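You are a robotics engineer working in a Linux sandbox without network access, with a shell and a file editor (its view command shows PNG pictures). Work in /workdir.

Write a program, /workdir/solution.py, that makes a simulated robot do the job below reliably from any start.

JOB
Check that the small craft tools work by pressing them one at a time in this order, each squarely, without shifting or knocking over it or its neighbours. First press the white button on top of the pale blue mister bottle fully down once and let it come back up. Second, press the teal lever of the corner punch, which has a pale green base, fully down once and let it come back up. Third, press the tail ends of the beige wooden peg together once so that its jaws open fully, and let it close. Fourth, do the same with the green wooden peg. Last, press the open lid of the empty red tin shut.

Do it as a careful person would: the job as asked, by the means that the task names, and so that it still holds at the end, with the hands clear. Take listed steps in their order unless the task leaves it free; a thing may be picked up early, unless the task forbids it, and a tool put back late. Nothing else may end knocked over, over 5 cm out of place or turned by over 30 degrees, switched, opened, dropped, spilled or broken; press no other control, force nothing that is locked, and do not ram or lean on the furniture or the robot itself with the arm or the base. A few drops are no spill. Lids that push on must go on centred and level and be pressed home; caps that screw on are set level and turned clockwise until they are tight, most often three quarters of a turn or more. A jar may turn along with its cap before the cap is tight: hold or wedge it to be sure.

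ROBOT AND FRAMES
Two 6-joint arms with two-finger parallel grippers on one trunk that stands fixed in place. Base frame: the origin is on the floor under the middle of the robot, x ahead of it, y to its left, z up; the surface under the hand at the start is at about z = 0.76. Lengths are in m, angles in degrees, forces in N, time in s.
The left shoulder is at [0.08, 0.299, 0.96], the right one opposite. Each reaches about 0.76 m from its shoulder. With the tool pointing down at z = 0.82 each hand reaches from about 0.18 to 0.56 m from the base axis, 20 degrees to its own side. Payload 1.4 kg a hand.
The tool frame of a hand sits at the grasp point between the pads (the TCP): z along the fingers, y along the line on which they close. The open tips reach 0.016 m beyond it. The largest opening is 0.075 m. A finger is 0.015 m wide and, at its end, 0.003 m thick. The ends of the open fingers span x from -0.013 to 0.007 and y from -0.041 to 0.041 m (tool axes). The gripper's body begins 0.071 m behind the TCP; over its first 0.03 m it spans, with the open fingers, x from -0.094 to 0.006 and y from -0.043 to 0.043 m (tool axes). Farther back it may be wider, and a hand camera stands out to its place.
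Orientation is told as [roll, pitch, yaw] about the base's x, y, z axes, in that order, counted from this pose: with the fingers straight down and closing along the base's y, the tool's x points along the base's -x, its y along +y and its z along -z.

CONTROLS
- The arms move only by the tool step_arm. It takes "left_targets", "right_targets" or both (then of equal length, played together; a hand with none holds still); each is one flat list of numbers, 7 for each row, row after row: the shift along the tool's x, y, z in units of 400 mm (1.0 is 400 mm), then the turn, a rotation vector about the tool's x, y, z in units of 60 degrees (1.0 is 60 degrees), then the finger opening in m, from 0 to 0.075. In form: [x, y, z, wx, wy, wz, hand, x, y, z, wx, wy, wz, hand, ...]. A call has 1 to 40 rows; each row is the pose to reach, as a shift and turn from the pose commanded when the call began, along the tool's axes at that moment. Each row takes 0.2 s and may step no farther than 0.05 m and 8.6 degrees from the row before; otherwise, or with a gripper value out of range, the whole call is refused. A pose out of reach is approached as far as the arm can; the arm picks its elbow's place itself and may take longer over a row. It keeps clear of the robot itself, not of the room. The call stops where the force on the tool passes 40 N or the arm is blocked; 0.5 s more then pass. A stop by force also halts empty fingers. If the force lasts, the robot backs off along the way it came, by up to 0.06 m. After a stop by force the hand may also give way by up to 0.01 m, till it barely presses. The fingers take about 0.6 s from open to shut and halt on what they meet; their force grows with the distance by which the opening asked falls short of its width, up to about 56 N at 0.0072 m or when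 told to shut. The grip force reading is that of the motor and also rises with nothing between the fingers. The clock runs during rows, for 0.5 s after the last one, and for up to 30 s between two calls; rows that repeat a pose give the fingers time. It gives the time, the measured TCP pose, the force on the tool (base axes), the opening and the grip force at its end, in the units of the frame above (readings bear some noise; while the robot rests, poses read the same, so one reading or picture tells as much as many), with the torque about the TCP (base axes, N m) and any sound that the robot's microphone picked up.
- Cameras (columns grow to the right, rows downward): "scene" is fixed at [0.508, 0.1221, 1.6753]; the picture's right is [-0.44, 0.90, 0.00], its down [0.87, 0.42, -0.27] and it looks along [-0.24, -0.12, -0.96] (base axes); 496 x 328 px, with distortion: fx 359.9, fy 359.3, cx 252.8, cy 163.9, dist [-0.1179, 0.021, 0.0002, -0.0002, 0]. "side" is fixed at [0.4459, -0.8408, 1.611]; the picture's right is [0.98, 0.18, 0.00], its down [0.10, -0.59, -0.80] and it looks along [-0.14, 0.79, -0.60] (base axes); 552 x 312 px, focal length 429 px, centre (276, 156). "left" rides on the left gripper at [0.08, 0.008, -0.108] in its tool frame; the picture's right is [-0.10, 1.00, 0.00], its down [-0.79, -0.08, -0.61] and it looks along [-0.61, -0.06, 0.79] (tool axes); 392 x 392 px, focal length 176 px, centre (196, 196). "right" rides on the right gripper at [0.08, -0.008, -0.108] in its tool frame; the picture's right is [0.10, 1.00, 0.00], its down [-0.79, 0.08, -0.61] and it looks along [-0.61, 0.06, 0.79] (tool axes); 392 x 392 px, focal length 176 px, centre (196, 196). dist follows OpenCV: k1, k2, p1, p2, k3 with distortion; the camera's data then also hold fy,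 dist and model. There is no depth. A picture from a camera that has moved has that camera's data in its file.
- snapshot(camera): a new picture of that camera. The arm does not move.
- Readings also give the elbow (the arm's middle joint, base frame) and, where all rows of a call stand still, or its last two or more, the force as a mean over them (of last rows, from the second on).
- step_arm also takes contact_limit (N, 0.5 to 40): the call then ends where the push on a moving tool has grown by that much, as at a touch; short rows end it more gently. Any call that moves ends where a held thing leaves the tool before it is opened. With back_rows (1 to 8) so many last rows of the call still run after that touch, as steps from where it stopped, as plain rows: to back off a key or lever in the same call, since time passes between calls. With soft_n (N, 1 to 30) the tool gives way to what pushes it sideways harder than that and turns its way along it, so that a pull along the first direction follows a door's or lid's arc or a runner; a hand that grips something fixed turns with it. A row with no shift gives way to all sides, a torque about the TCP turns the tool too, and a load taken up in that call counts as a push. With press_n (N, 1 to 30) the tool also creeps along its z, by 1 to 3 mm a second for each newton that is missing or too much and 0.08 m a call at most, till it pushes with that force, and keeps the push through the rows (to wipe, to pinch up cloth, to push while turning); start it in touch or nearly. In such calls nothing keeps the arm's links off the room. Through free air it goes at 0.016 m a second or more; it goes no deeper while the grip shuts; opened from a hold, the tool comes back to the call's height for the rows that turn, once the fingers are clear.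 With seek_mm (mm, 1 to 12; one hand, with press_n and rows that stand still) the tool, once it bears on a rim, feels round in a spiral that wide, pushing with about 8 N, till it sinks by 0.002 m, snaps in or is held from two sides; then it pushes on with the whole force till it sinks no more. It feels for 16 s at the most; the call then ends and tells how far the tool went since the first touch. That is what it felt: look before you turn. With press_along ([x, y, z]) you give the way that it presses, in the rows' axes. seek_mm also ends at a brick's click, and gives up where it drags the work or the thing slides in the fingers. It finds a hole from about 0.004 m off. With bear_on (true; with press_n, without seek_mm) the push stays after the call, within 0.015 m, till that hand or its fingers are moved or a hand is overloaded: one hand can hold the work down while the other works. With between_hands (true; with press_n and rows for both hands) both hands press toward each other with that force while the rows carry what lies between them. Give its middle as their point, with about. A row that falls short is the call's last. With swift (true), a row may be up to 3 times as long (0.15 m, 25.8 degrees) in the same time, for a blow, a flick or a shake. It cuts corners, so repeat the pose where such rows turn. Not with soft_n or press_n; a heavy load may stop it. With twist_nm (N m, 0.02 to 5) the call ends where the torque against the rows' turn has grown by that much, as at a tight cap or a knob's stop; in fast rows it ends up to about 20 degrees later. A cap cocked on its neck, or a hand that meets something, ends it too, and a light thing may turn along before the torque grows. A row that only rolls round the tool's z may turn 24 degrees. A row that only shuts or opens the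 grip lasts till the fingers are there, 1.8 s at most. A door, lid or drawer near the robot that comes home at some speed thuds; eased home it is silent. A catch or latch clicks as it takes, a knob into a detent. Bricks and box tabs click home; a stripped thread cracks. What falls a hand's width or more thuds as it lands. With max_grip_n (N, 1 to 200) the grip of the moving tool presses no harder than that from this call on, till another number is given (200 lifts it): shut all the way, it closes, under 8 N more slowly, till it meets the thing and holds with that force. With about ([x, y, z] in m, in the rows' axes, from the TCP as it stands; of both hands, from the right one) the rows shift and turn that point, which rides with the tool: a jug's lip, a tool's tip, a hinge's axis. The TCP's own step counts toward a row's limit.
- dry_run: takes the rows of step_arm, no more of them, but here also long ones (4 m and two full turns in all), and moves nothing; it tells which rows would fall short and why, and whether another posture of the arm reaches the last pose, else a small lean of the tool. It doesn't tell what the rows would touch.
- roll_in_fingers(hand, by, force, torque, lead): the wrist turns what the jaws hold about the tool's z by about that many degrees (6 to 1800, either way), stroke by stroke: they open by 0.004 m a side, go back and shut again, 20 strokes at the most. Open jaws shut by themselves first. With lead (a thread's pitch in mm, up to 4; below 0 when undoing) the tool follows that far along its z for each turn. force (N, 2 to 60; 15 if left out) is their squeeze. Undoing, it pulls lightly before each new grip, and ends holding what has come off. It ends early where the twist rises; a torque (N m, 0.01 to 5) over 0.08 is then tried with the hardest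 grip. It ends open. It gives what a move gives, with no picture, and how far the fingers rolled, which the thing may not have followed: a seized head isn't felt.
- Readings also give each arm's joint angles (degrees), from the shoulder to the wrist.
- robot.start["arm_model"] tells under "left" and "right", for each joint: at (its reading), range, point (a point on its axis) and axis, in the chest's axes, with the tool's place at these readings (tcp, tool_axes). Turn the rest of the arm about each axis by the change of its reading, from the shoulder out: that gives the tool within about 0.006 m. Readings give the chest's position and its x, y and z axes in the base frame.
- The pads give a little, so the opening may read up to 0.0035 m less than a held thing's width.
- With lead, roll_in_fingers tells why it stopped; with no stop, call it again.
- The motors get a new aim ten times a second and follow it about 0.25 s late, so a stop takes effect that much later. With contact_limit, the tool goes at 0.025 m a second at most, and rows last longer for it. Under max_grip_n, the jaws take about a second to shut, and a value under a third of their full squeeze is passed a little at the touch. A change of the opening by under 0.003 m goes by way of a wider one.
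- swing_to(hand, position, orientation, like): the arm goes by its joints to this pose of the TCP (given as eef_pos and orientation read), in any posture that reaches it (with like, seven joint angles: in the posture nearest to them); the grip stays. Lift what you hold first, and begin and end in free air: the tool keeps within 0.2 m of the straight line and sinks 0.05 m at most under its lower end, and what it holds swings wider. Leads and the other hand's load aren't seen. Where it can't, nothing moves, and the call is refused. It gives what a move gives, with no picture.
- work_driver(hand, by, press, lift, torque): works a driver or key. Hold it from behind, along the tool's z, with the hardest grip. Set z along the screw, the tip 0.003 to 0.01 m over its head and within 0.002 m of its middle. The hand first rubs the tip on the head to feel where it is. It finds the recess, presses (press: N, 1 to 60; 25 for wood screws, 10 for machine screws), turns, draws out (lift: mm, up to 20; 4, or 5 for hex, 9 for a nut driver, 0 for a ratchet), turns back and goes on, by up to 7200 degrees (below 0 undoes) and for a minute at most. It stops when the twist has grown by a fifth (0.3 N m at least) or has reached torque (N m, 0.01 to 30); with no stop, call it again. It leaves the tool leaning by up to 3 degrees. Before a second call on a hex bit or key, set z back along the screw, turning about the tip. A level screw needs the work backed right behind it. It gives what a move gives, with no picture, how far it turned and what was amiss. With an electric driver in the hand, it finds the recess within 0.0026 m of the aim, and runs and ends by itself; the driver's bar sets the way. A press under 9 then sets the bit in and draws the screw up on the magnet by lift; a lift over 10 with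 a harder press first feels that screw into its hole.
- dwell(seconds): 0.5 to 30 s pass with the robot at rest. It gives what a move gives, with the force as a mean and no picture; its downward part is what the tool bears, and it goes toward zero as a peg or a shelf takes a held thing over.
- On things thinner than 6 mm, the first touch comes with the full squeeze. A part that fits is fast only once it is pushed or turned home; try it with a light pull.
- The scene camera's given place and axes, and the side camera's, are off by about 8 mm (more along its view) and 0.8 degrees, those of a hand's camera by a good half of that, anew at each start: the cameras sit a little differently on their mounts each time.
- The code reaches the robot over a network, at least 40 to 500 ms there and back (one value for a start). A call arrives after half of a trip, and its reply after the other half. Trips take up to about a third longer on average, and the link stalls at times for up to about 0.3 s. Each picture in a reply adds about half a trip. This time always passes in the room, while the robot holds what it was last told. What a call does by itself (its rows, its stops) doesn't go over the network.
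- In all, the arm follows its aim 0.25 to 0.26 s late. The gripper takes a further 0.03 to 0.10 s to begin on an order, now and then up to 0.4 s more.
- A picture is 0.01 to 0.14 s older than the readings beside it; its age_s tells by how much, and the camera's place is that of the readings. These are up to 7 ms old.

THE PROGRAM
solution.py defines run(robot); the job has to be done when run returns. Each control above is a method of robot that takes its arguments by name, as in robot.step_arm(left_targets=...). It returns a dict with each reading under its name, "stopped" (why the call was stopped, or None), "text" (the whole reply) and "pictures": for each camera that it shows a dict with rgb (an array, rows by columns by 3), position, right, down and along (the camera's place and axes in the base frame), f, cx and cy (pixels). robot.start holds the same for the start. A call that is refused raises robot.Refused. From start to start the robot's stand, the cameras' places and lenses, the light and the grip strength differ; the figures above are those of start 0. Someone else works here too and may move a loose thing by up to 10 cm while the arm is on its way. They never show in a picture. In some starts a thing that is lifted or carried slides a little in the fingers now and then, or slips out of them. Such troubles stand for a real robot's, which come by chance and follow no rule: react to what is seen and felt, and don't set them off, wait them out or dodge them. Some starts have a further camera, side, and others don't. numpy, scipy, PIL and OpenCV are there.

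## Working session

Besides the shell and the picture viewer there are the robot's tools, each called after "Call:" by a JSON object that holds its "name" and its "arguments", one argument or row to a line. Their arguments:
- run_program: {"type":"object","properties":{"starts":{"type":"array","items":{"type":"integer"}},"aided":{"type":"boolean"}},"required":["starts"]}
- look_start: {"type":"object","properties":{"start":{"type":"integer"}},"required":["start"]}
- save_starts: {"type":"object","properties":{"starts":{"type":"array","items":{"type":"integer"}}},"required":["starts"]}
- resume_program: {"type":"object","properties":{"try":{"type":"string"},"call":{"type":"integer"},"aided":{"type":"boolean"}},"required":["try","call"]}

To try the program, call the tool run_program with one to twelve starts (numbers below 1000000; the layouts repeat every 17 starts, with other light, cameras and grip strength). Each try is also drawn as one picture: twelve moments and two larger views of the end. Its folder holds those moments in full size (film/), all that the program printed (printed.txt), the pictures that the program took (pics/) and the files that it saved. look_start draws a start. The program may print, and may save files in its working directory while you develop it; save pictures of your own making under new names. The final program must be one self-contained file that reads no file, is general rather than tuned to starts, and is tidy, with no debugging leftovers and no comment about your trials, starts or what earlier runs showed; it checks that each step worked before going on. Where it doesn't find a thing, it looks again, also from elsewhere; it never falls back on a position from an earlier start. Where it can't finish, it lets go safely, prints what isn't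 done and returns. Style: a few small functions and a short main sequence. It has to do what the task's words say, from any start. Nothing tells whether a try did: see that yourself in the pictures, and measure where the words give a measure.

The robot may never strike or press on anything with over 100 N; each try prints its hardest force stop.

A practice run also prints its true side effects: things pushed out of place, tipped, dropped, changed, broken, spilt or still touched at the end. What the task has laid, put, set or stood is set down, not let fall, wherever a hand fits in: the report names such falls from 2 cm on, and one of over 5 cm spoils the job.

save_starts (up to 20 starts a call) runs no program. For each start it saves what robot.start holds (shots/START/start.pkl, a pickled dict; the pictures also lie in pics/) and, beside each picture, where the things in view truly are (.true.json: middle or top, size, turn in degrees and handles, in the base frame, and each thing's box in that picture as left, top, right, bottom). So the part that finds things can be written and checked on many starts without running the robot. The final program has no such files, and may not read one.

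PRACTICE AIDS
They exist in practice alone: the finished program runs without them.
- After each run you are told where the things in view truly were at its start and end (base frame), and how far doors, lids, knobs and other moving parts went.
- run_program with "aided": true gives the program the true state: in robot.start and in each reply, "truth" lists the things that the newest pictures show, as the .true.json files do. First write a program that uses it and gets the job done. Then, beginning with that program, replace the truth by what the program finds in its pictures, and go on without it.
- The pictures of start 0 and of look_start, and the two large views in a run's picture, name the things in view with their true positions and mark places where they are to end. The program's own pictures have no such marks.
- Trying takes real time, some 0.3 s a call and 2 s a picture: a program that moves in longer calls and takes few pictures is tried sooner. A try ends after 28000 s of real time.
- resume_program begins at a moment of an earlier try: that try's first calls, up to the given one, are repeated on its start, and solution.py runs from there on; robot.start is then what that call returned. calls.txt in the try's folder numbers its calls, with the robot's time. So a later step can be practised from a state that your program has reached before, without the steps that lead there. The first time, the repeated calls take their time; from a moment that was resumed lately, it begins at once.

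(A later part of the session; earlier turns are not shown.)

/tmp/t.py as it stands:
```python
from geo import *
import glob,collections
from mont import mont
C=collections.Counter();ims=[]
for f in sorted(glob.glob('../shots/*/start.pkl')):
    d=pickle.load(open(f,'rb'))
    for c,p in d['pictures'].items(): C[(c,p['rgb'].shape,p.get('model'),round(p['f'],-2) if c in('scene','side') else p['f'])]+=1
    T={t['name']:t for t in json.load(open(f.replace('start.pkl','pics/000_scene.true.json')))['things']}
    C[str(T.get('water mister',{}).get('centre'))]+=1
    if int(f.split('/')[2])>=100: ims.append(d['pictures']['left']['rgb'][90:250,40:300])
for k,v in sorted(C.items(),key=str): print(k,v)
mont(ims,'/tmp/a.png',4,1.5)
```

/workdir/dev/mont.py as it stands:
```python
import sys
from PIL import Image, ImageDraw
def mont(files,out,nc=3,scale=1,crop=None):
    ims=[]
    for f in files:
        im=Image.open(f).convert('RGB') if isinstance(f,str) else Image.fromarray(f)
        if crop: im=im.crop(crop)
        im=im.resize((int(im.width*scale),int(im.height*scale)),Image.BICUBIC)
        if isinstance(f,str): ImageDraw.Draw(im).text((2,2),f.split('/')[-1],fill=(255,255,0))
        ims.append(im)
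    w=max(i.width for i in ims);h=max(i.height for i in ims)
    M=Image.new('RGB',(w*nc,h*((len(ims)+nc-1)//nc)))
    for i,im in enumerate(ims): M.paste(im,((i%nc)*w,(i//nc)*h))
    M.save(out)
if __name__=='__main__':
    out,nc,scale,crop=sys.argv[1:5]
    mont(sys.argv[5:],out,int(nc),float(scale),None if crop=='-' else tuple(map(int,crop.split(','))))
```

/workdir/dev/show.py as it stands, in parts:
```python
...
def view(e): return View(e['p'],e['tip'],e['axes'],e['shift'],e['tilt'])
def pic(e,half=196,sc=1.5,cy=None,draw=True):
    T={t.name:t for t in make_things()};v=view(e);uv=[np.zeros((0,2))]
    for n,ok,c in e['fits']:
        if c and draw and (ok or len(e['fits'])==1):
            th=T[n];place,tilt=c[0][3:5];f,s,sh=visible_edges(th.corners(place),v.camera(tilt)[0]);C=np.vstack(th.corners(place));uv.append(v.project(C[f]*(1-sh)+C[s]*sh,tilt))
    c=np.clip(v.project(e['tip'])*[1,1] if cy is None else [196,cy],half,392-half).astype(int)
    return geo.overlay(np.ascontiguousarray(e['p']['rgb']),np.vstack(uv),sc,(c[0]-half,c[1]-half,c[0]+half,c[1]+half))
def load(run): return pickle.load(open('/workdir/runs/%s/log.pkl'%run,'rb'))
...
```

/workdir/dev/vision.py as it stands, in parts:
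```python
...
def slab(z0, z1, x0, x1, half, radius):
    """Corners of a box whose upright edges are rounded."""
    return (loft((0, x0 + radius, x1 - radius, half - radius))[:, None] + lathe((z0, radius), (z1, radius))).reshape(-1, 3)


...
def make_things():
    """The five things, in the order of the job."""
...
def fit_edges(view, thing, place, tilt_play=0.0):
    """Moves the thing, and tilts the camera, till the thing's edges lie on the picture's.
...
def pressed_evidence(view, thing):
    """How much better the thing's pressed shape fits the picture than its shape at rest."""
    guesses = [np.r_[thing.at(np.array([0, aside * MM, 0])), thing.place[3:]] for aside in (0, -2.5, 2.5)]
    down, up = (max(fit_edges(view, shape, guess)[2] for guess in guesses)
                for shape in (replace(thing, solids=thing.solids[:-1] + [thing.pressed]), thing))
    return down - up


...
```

View /tmp/m.png

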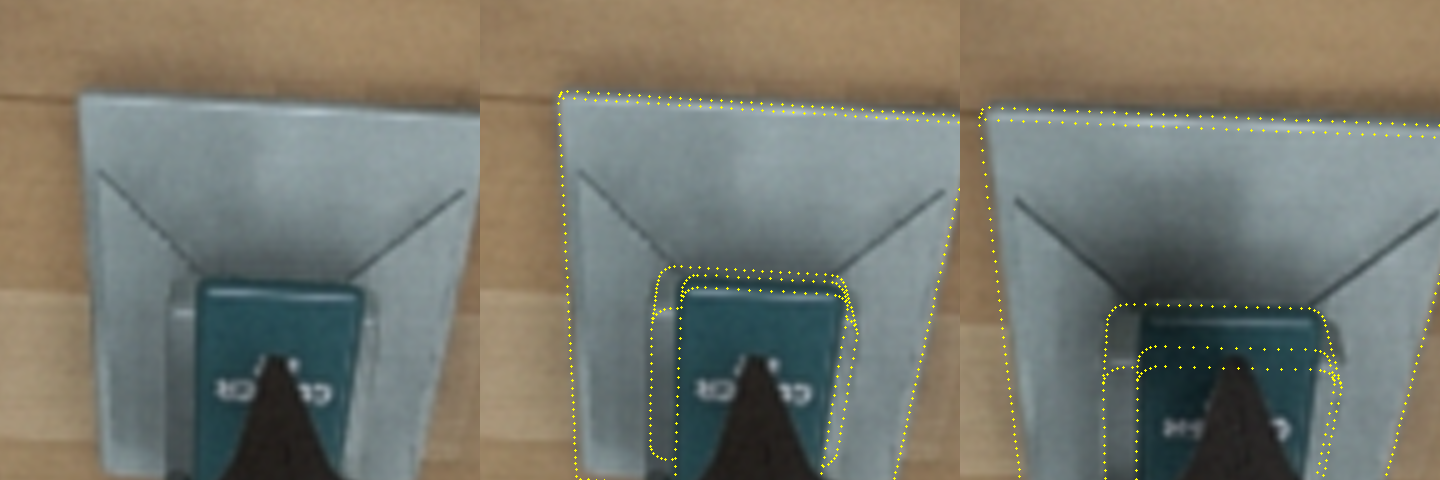

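```bash
cd /workdir/dev; cat vision.py
```

```text
"""Presses the mister's button, the punch's lever and the tails of both pegs, then shuts the tin.

Each thing is found by its colours and placed exactly by fitting its edges in a hand camera's
picture. That camera is calibrated on the fingertips, so the aim holds though the arm reads wrong.
"""
from contextlib import suppress
from dataclasses import dataclass, replace
from functools import cached_property
from itertools import cycle, product

import cv2
import numpy as np
from scipy import ndimage
from scipy.optimize import least_squares
from scipy.spatial import ConvexHull
from scipy.spatial.transform import Rotation

MM = 0.001
UP = np.array([0.0, 0.0, 1.0])
LEVEL = 1 - UP
TABLE = 0.76
WORK_AREA = np.array([[0.2, -0.42], [0.57, 0.42]])
LOOKOUTS = [(0.36, -0.18), (0.36, 0.18), (0.3, -0.02), (0.44, 0.02), (0.44, 0.3), (0.44, -0.3), (0.3, 0.3)]
PARKS = [(0.25, 0.45), (0.22, 0.52), (0.27, 0.38), (0.16, 0.55)]
SHOULDER = np.array([0.08, 0.3, 0.96])
HIGH = TABLE + 0.18                     # the fingertips travel at this height, over everything
TIP = MM * np.array([2, 0, 16])         # the end of the shut fingers in the tool frame
DOWN = np.diag([-1.0, 1.0, -1.0])       # the tool's axes with the fingers straight down


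class Trouble(Exception):
    """A step that could not be done."""


# ---------------------------------------------------------------- shapes (given in mm)

def turn(vector):
    """The rotation matrix of a rotation vector in degrees."""
    return Rotation.from_rotvec(vector, degrees=True).as_matrix()


def loft(*sections):
    """Corners of a solid with rectangular sections (z, least x, greatest x, half width)."""
    return MM * np.array([[x, y, z] for z, x0, x1, half in sections for x in (x0, x1) for y in (-half, half)])


def lathe(*rings):
    """Corners of a round solid with sections (z, radius)."""
    angles = np.radians(np.arange(0, 360, 15))
    return MM * np.array([[r * np.cos(a), r * np.sin(a), z] for z, r in rings for a in angles])


def slab(z0, z1, x0, x1, half, radius):
    """Corners of a box whose upright edges are rounded."""
    return (loft((0, x0 + radius, x1 - radius, half - radius))[:, None] + lathe((z0, radius), (z1, radius))).reshape(-1, 3)


def hinged(points, pivot, angle):
    """Points turned about a level hinge that runs along y."""
    return (points - MM * np.array(pivot)) @ turn([0, angle, 0]).T + MM * np.array(pivot)


def gap(first, second):
    """How far two convex solids are apart, at the least."""
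    return max((np.c_[points, np.ones(len(points))] @ ConvexHull(solid).equations.T).min(0).max()
               for solid, points in ((first, second), (second, first)))


@dataclass(eq=False)
class Thing:
    """A thing on the table. Its place is [x, y, z, yaw, angle of its lid]; None till it is seen."""
    name: str
    solids: list                # convex parts; the last one is the one that moves
    pressed: np.ndarray         # that part when it is fully down
    patches: list               # level patches that tell it: (colour, weight, z, x0, x1, y0, y1)
    spot: tuple                 # where it is pressed
    travel: float               # how far the spot then sinks
    force: float                # N that hold it fully down
    lid_angle: float = 0.0      # first guess
    play: tuple = (0, 20, 0)    # how freely a fit may change z, yaw and the lid's angle
    place: np.ndarray = None

    def at(self, points, place=None):
        """Points of the thing's own frame in the base frame."""
        place = self.place if place is None else place
        return points @ turn(place[3] * UP).T + place[:3]

    def corners(self, place):
        return [self.at(solid, place) for solid in self.solids[:-1] + [hinged(self.solids[-1], LID_HINGE, place[4])]]

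    def target(self):
        return self.at(MM * np.array(self.spot))

    def lookout(self):
        """Where the fingertips stand, at travelling height, for the camera to see it well."""
        return self.place[:2] - [0.3 * (HIGH - self.target()[2]), 0]

    @property
    def is_peg(self):
        return self.name.endswith("peg")


def make_things():
    """The five things, in the order of the job."""
    button, lever, lid = lathe((127, 7.8), (139, 7.8)), slab(37, 42, -26, 41, 14.5, 3), slab(22, 29, -41, 41, 56, 9.5)
    mister = Thing("mister",
                   [lathe((0, 20), (92.5, 20), (100, 16), (104, 11.5)), lathe((104, 11.5), (119, 11.5)), button],
                   pressed=button - 6 * MM * UP,
                   patches=[("cool", 0.3, z, -r, r, -r, r) for z, r in ((5, 14), (50, 14), (95, 14), (135, 5))]
                   + [("cool", -0.5, z, -45, 45, -45, 45) for z in (5, 70)],
                   spot=(0, 0, 139), travel=6, force=14, play=(0, 0, 0))
    punch = Thing("punch", [loft((0, -46, 46, 40), (5, -46, 46, 40)), slab(5, 24.5, -13, 24, 20.5, 4), lever],
                  pressed=hinged(lever, (37, 0, 38), -11),
                  patches=[("teal", 0.8, 42, -24, 39, -13, 13), ("teal", -0.8, 42, -45, 60, -35, 35),
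                           ("cool", 1, 5, -44, 44, -38, 38), ("cool", -1, 5, -65, 65, -60, 60)],
                  spot=(-16, 0, 43), travel=10, force=14)
    beige = Thing("beige peg", [loft((0, -30, 30, 4.5), (10, -30, 30, 4.5))],
                  pressed=loft((0, -30, 30, 4.5), (2.5, -30, 30, 4.5), (15, 28, 29, 4.5)),
                  patches=[("shade", 1, 5, -28, 28, -6, -3), ("shade", -1, 10, -28, 28, -2, 4),
                           ("shade", -0.5, 5, 36, 56, -7, -2), ("shade", -0.5, 5, -56, -36, -7, -2)],
                  spot=(-23, 0, 10), travel=5.5, force=11, play=(0.003, 20, 0))
    green = replace(beige, name="green peg",
                    patches=[("green", 1.3, 5, -29, 29, -4, 4), ("green", -1.3, 5, -45, 45, -20, 20)])
    tin = Thing("tin", [slab(0, 26, -40, 40, 55, 9.5), lid], pressed=lid,
                patches=[("red", 1.5, 20, -40, 40, -55, 55), ("red", -1.5, 20, -65, 40, -75, 75),
                         ("red", 0.8, 85, 48, 54, -55, 55), ("red", -0.5, 85, 48, 54, -75, 75)],
                spot=(-25, 0, 29), travel=0, force=10, lid_angle=100, play=(0, 20, 5))
    return [mister, punch, beige, green, tin]


LID_HINGE = (43, 0, 27)
SHUT_TIN_PATCHES = [("red", 2, 29, -40, 40, -55, 55), ("red", -2, 29, -70, 70, -85, 85)]

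# The shut hand in its tool frame: fingertips, fingers, body and camera.
HAND = [loft((16, -2, 6, 2), (-10, -17, 6, 6.5)), loft((-10, -17, 6, 6.5), (-42, -45, 6, 25), (-65, -80, 6, 30)),
        loft((-65, -94, 6, 45), (-170, -94, 6, 50)), loft((-90, 55, 105, 30), (-150, 55, 105, 30))]


# ---------------------------------------------------------------- seeing

class View:
    """A hand camera's picture. The hand truly stands tilted, about its fingertips, from how it is read."""

    def __init__(self, picture, tip, axes, camera_shift, tilt):
        self.picture, self.tip, self.tilt = picture, tip, tilt
        self.eye = picture["position"] + axes @ camera_shift
        self.axes = np.array([picture[axis] for axis in ("right", "down", "along")]).T
        self.rgb = cv2.GaussianBlur(np.asarray(picture["rgb"], np.float32), (0, 0), 0.6)
        self.clear = self.outside([tip + (solid - TIP) @ axes.T for solid in HAND[:3]], (0, 0))

    def camera(self, tilt=None):
        lean = turn([*(self.tilt if tilt is None else tilt), 0])
        return self.tip + lean @ (self.eye - self.tip), lean @ self.axes

    def project(self, points, tilt=None):
        eye, axes = self.camera(tilt)
        local = (points - eye) @ axes
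        centre = [self.picture["cx"] - 0.5, self.picture["cy"] - 0.5]
        return centre + self.picture["f"] * local[..., :2] / np.maximum(local[..., 2:], 0.005)

    def outside(self, solids, tilt):
        """A mask of the pixels that these solids leave free."""
        free = np.ones(self.rgb.shape[:2], np.float32)
        for solid in solids:
            cv2.fillConvexPoly(free, cv2.convexHull(self.project(solid, tilt).round().astype(np.int32)), 0)
        return cv2.erode(free, np.ones((7, 7)))

    @cached_property
    def colours(self):
        """How well each pixel matches each colour (0 to 1), judged against the table's own colour."""
        def ramp(value, start, full):
            return np.clip((value - start) / (full - start), 0, 1)

        table = self.project(level_grid(*WORK_AREA, TABLE, 0.01))[:-7]
        wood = np.median(sample(self.rgb, table)[sample(self.clear, table) > 0.9], axis=0)
        r, g, b = np.log((self.rgb + 8) / (wood + 8)).transpose(2, 0, 1)
        wooden = cv2.erode(((r - g < 0.35) & (g - r < 0.14) & (b - r < 0.25)).astype(np.float32), np.ones((5, 5)))
        groove = cv2.morphologyEx(cv2.GaussianBlur((r + g) / 2, (0, 0), 0.6), cv2.MORPH_BLACKHAT, np.ones((15, 15)))
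        maps = {"red": ramp(r - g, 0.15, 0.35) * ramp(b - g, -0.05, 0.1),
                "teal": ramp(g - r, 0.35, 0.5) * ramp(b - g, 0.15, 0.3),
                "green": ramp(g - r, 0.2, 0.4) * ramp((g - r) - (b - g), 0.1, 0.25) * ramp(b - g, 0.35, 0.2),
                "cool": ramp(b - r, 0.15, 0.35) * ramp(g, -1.3, -0.9),
                "shade": ramp(groove, 0.06, 0.35) * wooden}
        return {colour: image * self.clear for colour, image in maps.items()}


def sample(image, pixels, how=cv2.INTER_LINEAR):
    """The image at a grid of pixels; zero outside it."""
    return cv2.remap(image, np.clip(pixels, -9, 9999).astype(np.float32), None, how)


def level_grid(low, high, z, cell):
    xs, ys = np.meshgrid(np.arange(low[0], high[0], cell), np.arange(low[1], high[1], cell), indexing="ij")
    return np.stack([xs, ys, np.full_like(xs, z)], -1)


def patch_kernel(patch, yaw, cell, radius):
    """A filter that gives the weighted mean over a patch of a thing with this yaw."""
    _, weight, _, x0, x1, y0, y1 = patch
    local = level_grid([-radius] * 2, [radius + cell / 2] * 2, 0, cell) @ turn(yaw * UP) / MM
    depth = np.minimum(local[..., :2] - [x0, y0], [x1, y1] - local[..., :2])
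    inside = np.clip(0.5 + depth * MM / cell, 0, 1).prod(-1)
    return (weight * inside / inside.sum()).astype(np.float32)


def colour_matches(view, thing, area, yaws, count=5, cell=0.002, margin=0.096):
    """The places within an area where the thing's colours match best."""
    grid = level_grid(area[0] - margin, area[1] + margin, TABLE, cell)
    layers = [sample(view.colours[patch[0]], view.project(grid + patch[2] * MM * UP)) for patch in thing.patches]
    inner = (slice(round(margin / cell), -round(margin / cell)),) * 2
    scores = np.array([sum(cv2.filter2D(layer, -1, patch_kernel(patch, yaw, cell, margin))
                           for layer, patch in zip(layers, thing.patches))[inner] for yaw in yaws])
    peaks = ndimage.maximum_filter(scores, (5, 9, 9), mode=("wrap", "nearest", "nearest"))
    best = sorted(zip(*np.nonzero((scores == peaks) & (scores > 0.2))), key=lambda index: -scores[index])[:count]
    return [np.r_[grid[inner][i, j], yaws[k], thing.lid_angle] for k, i, j in best]


def colour_score(view, thing, place, tilt):
    """How well the thing's colours match at one place."""
    score = 0.0
    for colour, weight, z, x0, x1, y0, y1 in thing.patches:
        points = thing.at(MM * level_grid((x0 + 0.5, y0 + 0.5), (x1, y1), z, 1), place)
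        score += weight * sample(view.colours[colour], view.project(points, tilt)).mean()
    return score


def is_hidden(points, eye, planes):
    """Whether a convex solid stands between each point and the eye."""
    start = points @ planes[:, :3].T + planes[:, 3] + 0.2 * MM
    slope = (eye - points) @ planes[:, :3].T + 1e-12
    return np.where(slope < 0, -start / slope, 0).max(1).clip(0) < np.where(slope > 0, -start / slope, 1).min(1)


def visible_edges(solids, eye, spacing=0.002):
    """Points on the outlines and creases that the eye sees: two corner numbers and a share for each."""
    hulls, corners = [ConvexHull(solid) for solid in solids], np.vstack(solids)
    edges, offset = [], 0
    for hull in hulls:
        facing = hull.equations @ np.r_[eye, 1] > 0
        for face in np.flatnonzero(facing):
            for k, other in enumerate(hull.neighbors[face]):
                if not facing[other] or (face < other and hull.equations[face, :3] @ hull.equations[other, :3] < 0.6):
                    edges.append(offset + np.delete(hull.simplices[face], k))
        offset += len(hull.points)
    counts = [max(1, round(np.linalg.norm(corners[i] - corners[j]) / spacing)) for i, j in edges]
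    first, second = np.repeat(edges, counts, axis=0).T
    share = np.concatenate([(np.arange(n) + 0.5) / n for n in counts])[:, None]
    points = corners[first] * (1 - share) + corners[second] * share
    seen = ~np.any([is_hidden(points, eye, hull.equations) for hull in hulls], axis=0)
    return first[seen], second[seen], share[seen]


def nearest_edges(view, pixels, normals, reach):
    """How far along its normal each pixel has an edge in the picture, and how plain that is (0 to 1)."""
    steps = np.arange(-reach - 0.5, reach + 0.6, 0.25)
    line = np.sqrt(np.abs(sample(view.rgb, pixels[:, None] + steps[:, None] * normals[:, None], cv2.INTER_CUBIC)))
    contrast, steps = np.linalg.norm(line[:, 4:] - line[:, :-4], axis=2), steps[2:-2]
    contrast *= contrast == ndimage.maximum_filter1d(contrast, 5, mode="constant", cval=np.inf)
    best = (np.minimum(contrast, 1.5) * np.exp(-1.4 * (steps / reach) ** 2)).argmax(1)
    return steps[best], np.clip((contrast[np.arange(len(best)), best] - 0.15) / 0.45, 0, 1)


def fit_edges(view, thing, place, tilt_play=0.0):
    """Moves the thing, and tilts the camera, till the thing's edges lie on the picture's.

    Gives the place, the tilt and the share of the edges that were found.
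    """
    state, prior = np.r_[place, view.tilt], np.r_[place[:2], TABLE, place[3:], view.tilt]
    play = np.array([0.05, 0.05, *thing.play, tilt_play, tilt_play]) + 1e-5

    def pixels_at(state, further=0.0):
        corners = np.vstack(thing.corners(state[:5]))
        return view.project(corners[first] + (corners[second] - corners[first]) * (share + further), state[5:])

    def misses(state):
        return ((pixels_at(state) - pixels) * normals).sum(1) - offsets

    def residuals(change):
        return np.r_[0.7 * weights * misses(prior + change * play), change]

    for reach in (4, 3, 2, 1.5) if thing.is_peg else (8, 6, 4, 3, 2, 1.5):
        edges = first, second, share = visible_edges(thing.corners(state[:5]), view.camera(state[5:])[0])
        clear = sample(view.clear, pixels_at(state)[None])[0] > 0.9
        if clear.mean() < 0.5:
            return state[:5], state[5:], 0.0
        first, second, share = (part[clear] for part in edges)
        pixels = pixels_at(state)
        normals = (pixels_at(state, 0.01) - pixels) @ [[0, 1], [-1, 0]]
        normals /= np.linalg.norm(normals, axis=1, keepdims=True) + 1e-12
        offsets, plain = nearest_edges(view, pixels, normals, reach)
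        for _ in range(2):
            weights = plain / np.sqrt(1 + (3 * misses(state) / reach) ** 2)
            state = prior + play * least_squares(residuals, (state - prior) / play, method="lm", xtol=0.01).x
    return state[:5], state[5:], np.mean(plain * (np.abs(misses(state)) < 1))


def locate(view, thing, guesses, least_score, tilt_play=0.0):
    """Puts the thing where it fits best, starting from each guess. Gives the hand's tilt, or None if nothing fits."""
    fits = [fit_edges(view, thing, guess, tilt_play) for guess in guesses]
    scores = [edges * colour_score(view, thing, place, tilt) for place, tilt, edges in fits]
    if max(scores, default=0) < least_score:
        return None
    thing.place, tilt, _ = fits[np.argmax(scores)]
    return tilt


def tail_evidence(view, peg):
    """Above zero if the tails are at the end to be pressed: they gape, and the grey spring is nearer the jaws."""
    facing = np.sign((view.eye - peg.target()) @ turn(peg.place[3] * UP)[:, 1])
    side = level_grid((-30, 4), (31, 8), 4.5 * facing, 1.0)[..., [0, 2, 1]]
    pale = np.log(sample(view.rgb, view.project(peg.at(MM * side))).mean(1) + 8) @ [-1, 0, 2]
    surplus = np.sign(peg.spot[0]) * (pale - pale[::-1])[30:]
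    return surplus[25:29].mean() - surplus[2:7].mean()


def pressed_evidence(view, thing):
    """How much better the thing's pressed shape fits the picture than its shape at rest."""
    guesses = [np.r_[thing.at(np.array([0, aside * MM, 0])), thing.place[3:]] for aside in (0, -2.5, 2.5)]
    down, up = (max(fit_edges(view, shape, guess)[2] for guess in guesses)
                for shape in (replace(thing, solids=thing.solids[:-1] + [thing.pressed]), thing))
    return down - up


def fingertip_pixel(view, expected, half=24, zoom=8):
    """The end of the dark finger that reaches up to about this pixel."""
    window = level_grid([-half] * 2, [half] * 2, 0, 1 / zoom)[..., 1::-1] + expected
    light = sample(view.rgb[..., 0], window, cv2.INTER_CUBIC)
    parts, _ = ndimage.label(light < np.mean(np.percentile(light, [2, 70])))
    rows, columns = np.nonzero(parts == np.bincount(parts[-1], parts[-1] > 0).argmax())
    return window[rows.min(), round(columns[rows < rows.min() + 1.5 * zoom].mean())]


def measure_camera_shift(view, axes):
    """How far the camera sits from its supposed place (tool axes), by the open fingertips; None if they are unclear."""
    ends = view.tip + MM * np.array([[4, -39.5, 0], [4, 39.5, 0]]) @ axes.T
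    seen = np.array([fingertip_pixel(view, pixel) for pixel in view.project(ends)])
    found = least_squares(lambda shift: (view.project(ends - axes @ shift) - seen).ravel(), np.zeros(3))
    return found.x if np.abs(found.fun).max() < 1 and np.abs(found.x).max() < 0.02 else None
```

```bash
cd /workdir/dev; cat motion.py; echo ------; cat harness.py; echo ------; cat build.sh; echo -----; cat t.py; echo ----; cat summ.py
```

```text
# ---------------------------------------------------------------- moving

class Arm:
    """One arm, led by the end of its shut fingers."""

    def __init__(self, robot, side):
        self.robot, self.side = robot, side
        self.mirror = np.array([1, 1 if side == "left" else -1, 1])
        self.opening, self.camera_shift, self.tilts = 0.075, np.zeros(3), []
        self.read(robot.start)
        self.told_tip, self.told_axes = self.tip, self.axes

    @property
    def tilt(self):
        return np.median(self.tilts or [(0, 0)], axis=0)

    @property
    def yaw(self):
        return np.degrees(np.arctan2(-self.told_axes[0, 1], self.told_axes[1, 1]))

    def read(self, reply):
        self.axes = Rotation.from_euler("xyz", reply[f"{self.side}_orientation"], degrees=True).as_matrix() @ DOWN
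        self.tip = reply[f"{self.side}_eef_pos"] + self.axes @ TIP
        self.force, self.elbow = reply[f"{self.side}_contact_force"], reply[f"{self.side}_elbow"]
        self.give = 0.0

    def look(self):
        picture = self.robot.snapshot(camera=self.side)["pictures"][self.side]
        return View(picture, self.tip, self.axes, self.camera_shift, self.tilt)

    def outward(self, point):
        """The level way from the shoulder to a point."""
        return np.r_[point[:2], 0] - SHOULDER * self.mirror * LEVEL

    def row(self, tip, axes):
        shift = (tip - self.told_tip - (axes - self.told_axes) @ TIP) @ self.told_axes
        return np.r_[shift / 0.4, Rotation.from_matrix(self.told_axes.T @ axes).as_rotvec(degrees=True) / 60]

    def targets(self, rows):
        return {f"{self.side}_targets": [float(value) for row in rows for value in (*row, self.opening)]}

    def move(self, tip, axes=None, step=0.025):
        axes = self.told_axes if axes is None else axes
        row = self.row(tip, axes)
        count = min(38, 1 + int(max(np.linalg.norm(row[:3]) * 0.4 / step, np.linalg.norm(row[3:]) * 60 / 7)))
        reply = self.robot.step_arm(**self.targets(row * min(k / count, 1) for k in range(1, count + 3)))
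        self.read(reply)
        self.told_tip, self.told_axes = tip, axes
        if reply["stopped"] or "out of reach" in reply["text"]:
            self.told_tip, self.told_axes = self.tip, self.axes
            raise Trouble(f"the {self.side} arm stopped: {reply['stopped'] or 'out of reach'}")

    def is_at(self, tip, within):
        return np.abs((tip - self.tip) * [1, 1, 0.3]).max() < within

    def settle(self, tip):
        """Brings the fingertips to a point, making up for the joints' friction."""
        for _ in range(8):
            if not self.is_at(tip, MM):
                self.move(self.told_tip + 0.8 * (tip - self.tip))

    def inch(self, over, rise):
        """A small step up or down over a point. Soft joints give outward as they give upward: that is made up for."""
        levers = self.tip - [SHOULDER * self.mirror, self.elbow]
        splay = -levers[:, 2] @ levers / (levers[:, :2] ** 2).sum()
        expected = self.tip[2] + rise
        self.move(self.told_tip + rise * UP + (0.6 * (over - self.tip) - 0.8 * self.give * splay) * LEVEL)
        self.give = self.tip[2] - expected

    def posture(self, tips, yaw, pitch=0.0):
        """Tool axes that reach all these points with room to spare, leaning outward as little as need be."""
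        away = self.outward(tips[0]) / np.linalg.norm(self.outward(tips[0]))
        wanted = turn(yaw * UP) @ turn([0, pitch, 0]) @ DOWN
        for lean in range(0, 45, 3):
            axes = turn([*-self.tilt, 0]) @ turn(lean * np.cross(away, UP)) @ wanted
            reply = self.robot.dry_run(**self.targets(self.row(tip + 0.008 * away, axes) for tip in tips))
            if "every row is in reach" in reply["text"]:
                return axes
        raise Trouble(f"the {self.side} arm does not reach")

    def go_over(self, point, yaw=0.0):
        """Goes to travelling height over a point, with the camera looking down on it."""
        tip = np.r_[point[:2], HIGH]
        self.move(tip, self.posture([tip], yaw, pitch=-10))

    def rise(self):
        if self.told_tip[2] < HIGH - 0.005:
            self.go_over(self.told_tip, self.yaw)

    def park(self, point=PARKS[0]):
        tip = np.r_[point, HIGH] * self.mirror
        if not np.allclose(tip, self.told_tip):
            self.rise()
            self.move(tip, DOWN, step=0.04)


def calibrate(arm):
    """Finds how the hand's camera truly sits; from then on the fingers are kept shut."""
    for point in PARKS:
        arm.park(point)
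        shift = measure_camera_shift(arm.look(), arm.axes)
        if shift is not None:
            arm.camera_shift, arm.opening = shift, 0.0
            return
    raise Trouble(f"the {arm.side} camera does not show the fingertips")


def take_arm(arms, point):
    """The arm nearest to a point; the other one makes way."""
    near, far = sorted(arms, key=lambda arm: np.linalg.norm(arm.outward(point)))
    far.park()
    near.rise()
    return near


def survey(arm, things):
    """Looks over the table, notes where the things are and how the hand is tilted. Gives those that it saw."""
    view, seen = arm.look(), []
    for thing in sorted(things, key=lambda thing: thing.name == "beige peg"):
        tells_tilt = thing.name in ("mister", "punch") or (thing.name == "tin" and not arm.tilts)
        area = WORK_AREA if thing.place is None else np.clip(thing.place[:2] + [[-0.14], [0.14]], *WORK_AREA)
        guesses = colour_matches(view, thing, area, [0] if thing.name == "mister" else range(-180, 180, 10))
        tilt = locate(view, thing, guesses, least_score=0.45, tilt_play=1 if tells_tilt else 0.1)
        if tilt is not None:
            seen.append(thing)
            view.colours["shade"] *= view.outside(thing.corners(thing.place), tilt)
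            arm.tilts += [tilt] * tells_tilt
            view.tilt = arm.tilt
    return seen


def find(arms, thing, things):
    """Looks from one place after another till an arm is close over the thing and sees it. Gives that arm."""
    lookouts = cycle(LOOKOUTS)
    for _ in range(2 * len(LOOKOUTS)):
        point = next(lookouts) if thing.place is None else thing.lookout()
        arm = take_arm(arms, point)
        arm.go_over(point)
        if thing not in survey(arm, things):
            thing.place = None
        elif np.linalg.norm(thing.lookout() - point) < 0.04:
            return arm
    raise Trouble(f"the {thing.name} was not found")


def look_closely(arm, thing):
    """Places the thing anew, close to where it was. Gives the view, or None if it is not there."""
    view = arm.look()
    guesses = colour_matches(view, thing, thing.place[:2] + [[-0.02], [0.02]], [thing.place[3]], count=2)
    return None if locate(view, thing, guesses + [thing.place], least_score=0.3) is None else view


def roomy_posture(arm, thing, things, spot):
    """The yaw and the tool axes for pressing on a spot that keep the hand clear of the other things."""
    others = [solid for other in things if other is not thing and other.place is not None
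              for solid in other.corners(other.place)]
    across = thing.place[3] % 180 - 90 if thing.is_peg else 0
    for room, yaw in product((0.015, 0.005), across + np.array([0, 20, -20, 40, -40, 60, -60, 80, -80])):
        with suppress(Trouble):
            axes = arm.posture([spot + 0.03 * UP, spot - 0.04 * UP], yaw)
            hand = [spot - thing.travel * MM * UP + (solid - TIP) @ axes.T for solid in HAND]
            if all(gap(solid, other) > room for solid in hand for other in others):
                return yaw, axes
    raise Trouble(f"the hand cannot get at the {thing.name}")


def line_up(arm, thing, things):
    """Brings the fingertips just over the spot to press. False if the thing is no longer where it was."""
    spot = thing.at(MM * UP * thing.spot) if thing.is_peg else thing.target()
    yaw, axes = roomy_posture(arm, thing, things, spot)
    arm.go_over(spot, yaw)
    arm.move(spot + 0.022 * UP, axes)
    view = look_closely(arm, thing)
    if view and thing.is_peg:
        if tail_evidence(view, thing) < 0:
            thing.spot, thing.pressed = (np.multiply(part, [-1, 1, 1]) for part in (thing.spot, thing.pressed))
        arm.move(thing.target() + 0.022 * UP, roomy_posture(arm, thing, things, thing.target())[1])
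    for _ in range(4):
        if not view:
            break
        arm.settle(thing.target() + 0.012 * UP)
        view = look_closely(arm, thing)
        if view and arm.is_at(thing.target() + 0.012 * UP, 2 * MM):
            return True
    return False


def push_down(arm, thing):
    """Presses straight down on the thing's spot till it stops. Gives how far it sank under load, in mm."""
    spot, free = thing.target(), []
    heights, forces = [arm.tip[2] / MM], [0]
    while arm.told_tip[2] > spot[2] - 0.07 and arm.tip[2] > spot[2] - (thing.travel + 8) * MM:
        arm.inch(spot, -2.5 * MM)
        if arm.tip[2] > spot[2] + 4 * MM or not free:
            free.append(arm.force[2])
        heights.append(arm.tip[2] / MM)
        forces.append(arm.force[2] - np.median(free))
        if forces[-1] > thing.force + 6 or (forces[-1] > thing.force and np.ptp(heights[-3:]) < 0.7):
            return heights[np.flatnonzero(np.less(forces, 3))[-1]] - heights[-1]
    return 0.0


def let_go(arm, thing):
    """Eases straight up off the thing's spot."""
    spot = thing.target()
    while min(arm.tip[2], arm.told_tip[2]) < spot[2] + 4 * MM and arm.told_tip[2] < spot[2] + 0.02:
        arm.inch(spot, 3 * MM)
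    clear = spot + 0.03 * UP
    arm.move(clear, arm.posture([clear], arm.yaw), step=0.005)


def try_tool(arms, thing, things):
    """Presses a button, a lever or a peg's tails once, and checks that it went down and came back."""
    for _ in range(4):
        arm = find(arms, thing, things)
        if not line_up(arm, thing, things):
            continue
        sunk = push_down(arm, thing)
        went_down = pressed_evidence(arm.look(), thing) > 0.1 or sunk > 0.7 * thing.travel
        let_go(arm, thing)
        if went_down:
            view = look_closely(arm, thing) or find(arms, thing, things).look()
            if pressed_evidence(view, thing) > 0.05:
                raise Trouble(f"the {thing.name} did not spring back")
            return
    raise Trouble(f"the {thing.name} could not be pressed")


def tip_lid_over(arm, tin):
    """Goes down behind the lid and pushes it round its hinge. False if the tin is no longer where it was."""
    def behind_lid(angle):
        return tin.at(hinged(MM * (tin.spot + 3 * UP), LID_HINGE, angle))

    arm.go_over(behind_lid(75), tin.place[3])
    if not look_closely(arm, tin):
        return False
    yaw, lid_angle = tin.place[3:]
    path = [behind_lid(angle) for angle in np.linspace(lid_angle + 28, 8, 13)]
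    arm.go_over(path[0], yaw)
    axes = arm.posture(path, yaw, pitch=-5)
    for point in path:
        arm.move(point, axes, step=0.008)
    arm.move(path[-1], arm.posture([path[-1], path[-1] - 0.04 * UP], yaw))
    return True


def shut_tin(arms, tin, things):
    """Tips the lid over, presses it home and checks that it stays shut."""
    for _ in range(3):
        arm = find(arms, tin, things)
        if not tip_lid_over(arm, tin):
            continue
        shut = replace(tin, patches=SHUT_TIN_PATCHES, lid_angle=0, place=np.r_[tin.place[:4], 0])
        push_down(arm, shut)
        let_go(arm, shut)
        arm.move(shut.at(np.array([-0.04, 0, 0.1])))
        if look_closely(arm, shut) and shut.place[4] < 5:
            return
    raise Trouble("the lid did not shut")


def run(robot):
    arms = [Arm(robot, "right"), Arm(robot, "left")]
    things = make_things()
    to_do = list(things)
    try:
        for arm in arms:
            calibrate(arm)
        for thing in things:
            (shut_tin if thing.name == "tin" else try_tool)(arms, thing, things)
            to_do.remove(thing)
    except (Trouble, robot.Refused) as trouble:
        print(f"Not done: {', '.join(thing.name for thing in to_do)} ({trouble}).")
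    for arm in arms:
        try:
            arm.park()
        except (Trouble, robot.Refused) as trouble:
            print(f"The {arm.side} hand is not parked ({trouble}).")
------


# ================================================================ practice harness
import pickle as _pk, time as _time
_LOG=[];_STEPS=[]
_fit=fit_edges;_cs=colour_score;_locate=locate;_press=push_down;_pe=pressed_evidence;_tail=tail_evidence;_run=run;_move=Arm.move;_look=Arm.look;_mcs=measure_camera_shift
_F=[];_C=[];_OUT=open('trace.txt','w')
def _say(*a): print(*a,file=_OUT,flush=True)
def fit_edges(*a):
    r=_fit(*a);_F.append(r);return r
def colour_score(*a):
    r=_cs(*a);_C.append(r);return r
def locate(view,thing,guesses,*a,**k):
    _F.clear();_C.clear();r=_locate(view,thing,guesses,*a,**k)
    c=sorted([(f[2]*c,f[2],c,f[0].copy(),f[1].copy()) for f,c in zip(_F,_C)],key=lambda e:-e[0])
    _LOG[-1]['fits'].append((thing.name,r is not None,c))
    _say('   ',thing.name,'OK' if r is not None else 'no',' | '.join('%.2f=%.2f*%.2f @%.4f %.4f %.4f y%.0f a%.0f t%.1f %.1f'%(*e[:3],*e[3],*e[4]) for e in c[:3]))
    return r
def _look2(self):
    v=_look(self);import sys
    _LOG.append(dict(side=self.side,p=v.picture,tip=self.tip,axes=self.axes,shift=self.camera_shift,tilt=self.tilt,fits=[],by=sys._getframe(1).f_code.co_name+'<'+sys._getframe(2).f_code.co_name))
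    _say('look',len(_LOG)-1,_LOG[-1]['by'],self.side,self.tip.round(4),'ori',Rotation.from_matrix(self.axes@DOWN).as_euler('xyz',degrees=True).round(1),'tilt',self.tilt.round(1));return v
Arm.look=_look2
def _move2(self,*a,**k):
    try: _move(self,*a,**k)
    finally: _STEPS.append((len(_LOG),self.side,self.told_tip,self.tip,self.force))
Arm.move=_move2
def measure_camera_shift(*a):
    r=_mcs(*a);_say('   shift',r if r is None else (r*1000).round(1));return r
def tail_evidence(v,p):
    r=_tail(v,p);_say('TAIL',p.name,'%.2f yaw %.0f'%(r,p.place[3]));return r
def push_down(arm,thing,*a,**k):
    n=len(_STEPS);s=thing.target();r=_press(arm,thing,*a,**k)
    _say('PRESS',thing.name,r,'|',' '.join('%.1f/%.0f'%((e[3][2]-s[2])*1000,e[4][2]) for e in _STEPS[n:]))
    _say('   xy',' '.join('%.0f,%.0f'%tuple((e[3]-s)[:2]*1000) for e in _STEPS[n:]));return r
def pressed_evidence(v,t):
    r=_pe(v,t);_say('EVID',t.name,'%.2f'%r);return r
def run(robot):
    t=_time.process_time()
    try: _run(robot)
    finally:
        _pk.dump((_LOG,_STEPS),open('log.pkl','wb'));_say('END cpu %.0f looks %d moves %d'%(_time.process_time()-t,len(_LOG),len(_STEPS)))
------
#!/bin/bash
# build.sh [dev] [extra files]
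cd /workdir/dev
if [ "$1" = dev ]; then shift; cat vision.py motion.py harness.py "$@" > ../solution.py; else cat vision.py motion.py > ../solution.py; fi
python -m py_compile ../solution.py && wc -l ../solution.py
-----
from show import *
import glob,time
t0=time.time()
for run in [f.split('/')[2] for f in sorted(glob.glob('../runs/012_*'))]:
    L=load(run)[0];T={t.name:t for t in make_things()};s=run
    for k,e in enumerate(L):
        if e['by'].startswith('press') and len(L[k-1]['fits'])==1:
            n,ok,c=L[k-1]['fits'][0];pl=c[0][3];th=T[n];th.place,_,sup=fit_edges(view(L[k-1]),th,np.r_[pl[:2],.76,pl[2]%180 if th.is_peg else pl[2],0])
            s+=' | %s (%.2f %.2f) '%(n[:3],c[0][1],sup)+' '.join('%5.2f'%pressed_evidence(view(ee),th) for ee in (e,L[k-1],L[k+1]))
    print(s)
print(time.time()-t0)
----
import sys,glob,re
for f in sorted(glob.glob('/workdir/runs/%s_*/trace.txt'%sys.argv[1])):
    L=open(f).read().split('\n');s=f.split('/')[3][9:]+': '
    for i,l in enumerate(L):
        if l.startswith('TAIL'): s+='T%s '%l.split()[3]
        if l.startswith('EVID'): s+='E%s '%l.split()[-1]
        if l.startswith('PRESS'): h,t=l.split('|');s+='|%s %.0f %s '%(h[6:9],float(h.split()[-1]),t.split()[-1])
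        if l.startswith('END'): s+=' '.join(L[i-1].split()[2:8:5])+' looks '+l.split()[4]
        if l.strip()=='shift None': s+='CAL! '
    print(s.replace('0.','.') if 0 else s)
```

```bash
cd /workdir/dev; cat show.py; ls ../runs | tail -30
```

```text
"""show.py run looks [half] [scale] [nc]: crops round the fingertip with the best fits drawn"""
import sys,pickle,geo
from vision import *
from mont import mont
def view(e): return View(e['p'],e['tip'],e['axes'],e['shift'],e['tilt'])
def pic(e,half=196,sc=1.5,cy=None,draw=True):
    T={t.name:t for t in make_things()};v=view(e);uv=[np.zeros((0,2))]
    for n,ok,c in e['fits']:
        if c and draw and (ok or len(e['fits'])==1):
            th=T[n];place,tilt=c[0][3:5];f,s,sh=visible_edges(th.corners(place),v.camera(tilt)[0]);C=np.vstack(th.corners(place));uv.append(v.project(C[f]*(1-sh)+C[s]*sh,tilt))
    c=np.clip(v.project(e['tip'])*[1,1] if cy is None else [196,cy],half,392-half).astype(int)
    return geo.overlay(np.ascontiguousarray(e['p']['rgb']),np.vstack(uv),sc,(c[0]-half,c[1]-half,c[0]+half,c[1]+half))
def load(run): return pickle.load(open('/workdir/runs/%s/log.pkl'%run,'rb'))
if __name__=='__main__':
    a=sys.argv[2:]+[None]*4;ims=[]
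    for spec in sys.argv[1].split():
        run,ks=spec.split(':');L=load(run)[0];ims+=[pic(L[int(k)],int(a[0] or 196),float(a[1] or 1.5)) for k in ks.split(',')]
    mont(ims,'/tmp/m.png',int(a[2] or min(3,len(ims))),1)
002_start0
003_start5
004_start0
005_start0
006_start0
008_start1
008_start102
008_start104
008_start107
008_start109
008_start112
008_start119
008_start7
009_start0
010_start0
010_start104
011_start200
011_start201
011_start202
011_start203
011_start204
011_start205
012_start107
012_start200
012_start205
```

```bash
cd /workdir/dev; cat > t2.py <<'E'
from show import *
import glob,time
def variants(th):
    if th.name!='punch': return [th]
    return [th, replace(th,solids=[th.solids[0],th.solids[2]]), replace(th,solids=[th.solids[0],slab(5,24.5,-8,24,20.5,4),th.solids[2]])]
for run in [f.split('/')[2] for f in sorted(glob.glob('../runs/012_*'))]:
    L=load(run)[0];T={t.name:t for t in make_things()};s=run
    for k,e in enumerate(L):
        if e['by'].startswith('press') and len(L[k-1]['fits'])==1:
            n,ok,c=L[k-1]['fits'][0];pl=c[0][3];th=T[n]
            if n!='punch': continue
            s+=' k=%d'%k
            for th in variants(th):
                th.place,_,sup=fit_edges(view(L[k-1]),th,np.r_[pl[:2],.76,pl[2]%180 if th.is_peg else pl[2],0])
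                s+=' | (%.2f) '%(sup)+' '.join('%5.2f'%pressed_evidence(view(ee),th) for ee in (e,L[k-1],L[k+1]))
    print(s)
E
python t2.py
```

```text
012_start107 k=11 | (0.81)  0.04 -0.09 -0.11 | (0.92)  0.07 -0.16 -0.12 | (0.81)  0.07 -0.13 -0.13
012_start200 k=11 | (0.74)  0.05  0.01  0.02 | (0.78)  0.10 -0.02  0.02 | (0.76)  0.13 -0.04 -0.02
012_start205 k=11 | (0.70)  0.01 -0.03  0.08 | (0.79)  0.11 -0.08 -0.01 | (0.70)  0.08 -0.01  0.01
```

```bash
cd /workdir/dev; python - <<'E'
from show import *
ims=[]
for run in ('012_start205','012_start107'):
    L=load(run)[0]
    ims+=[pic(L[k],70,3,draw=False) for k in (10,11,12)]
mont(ims,'/tmp/m.png',3,1)
E
```

```text
(no output)
```

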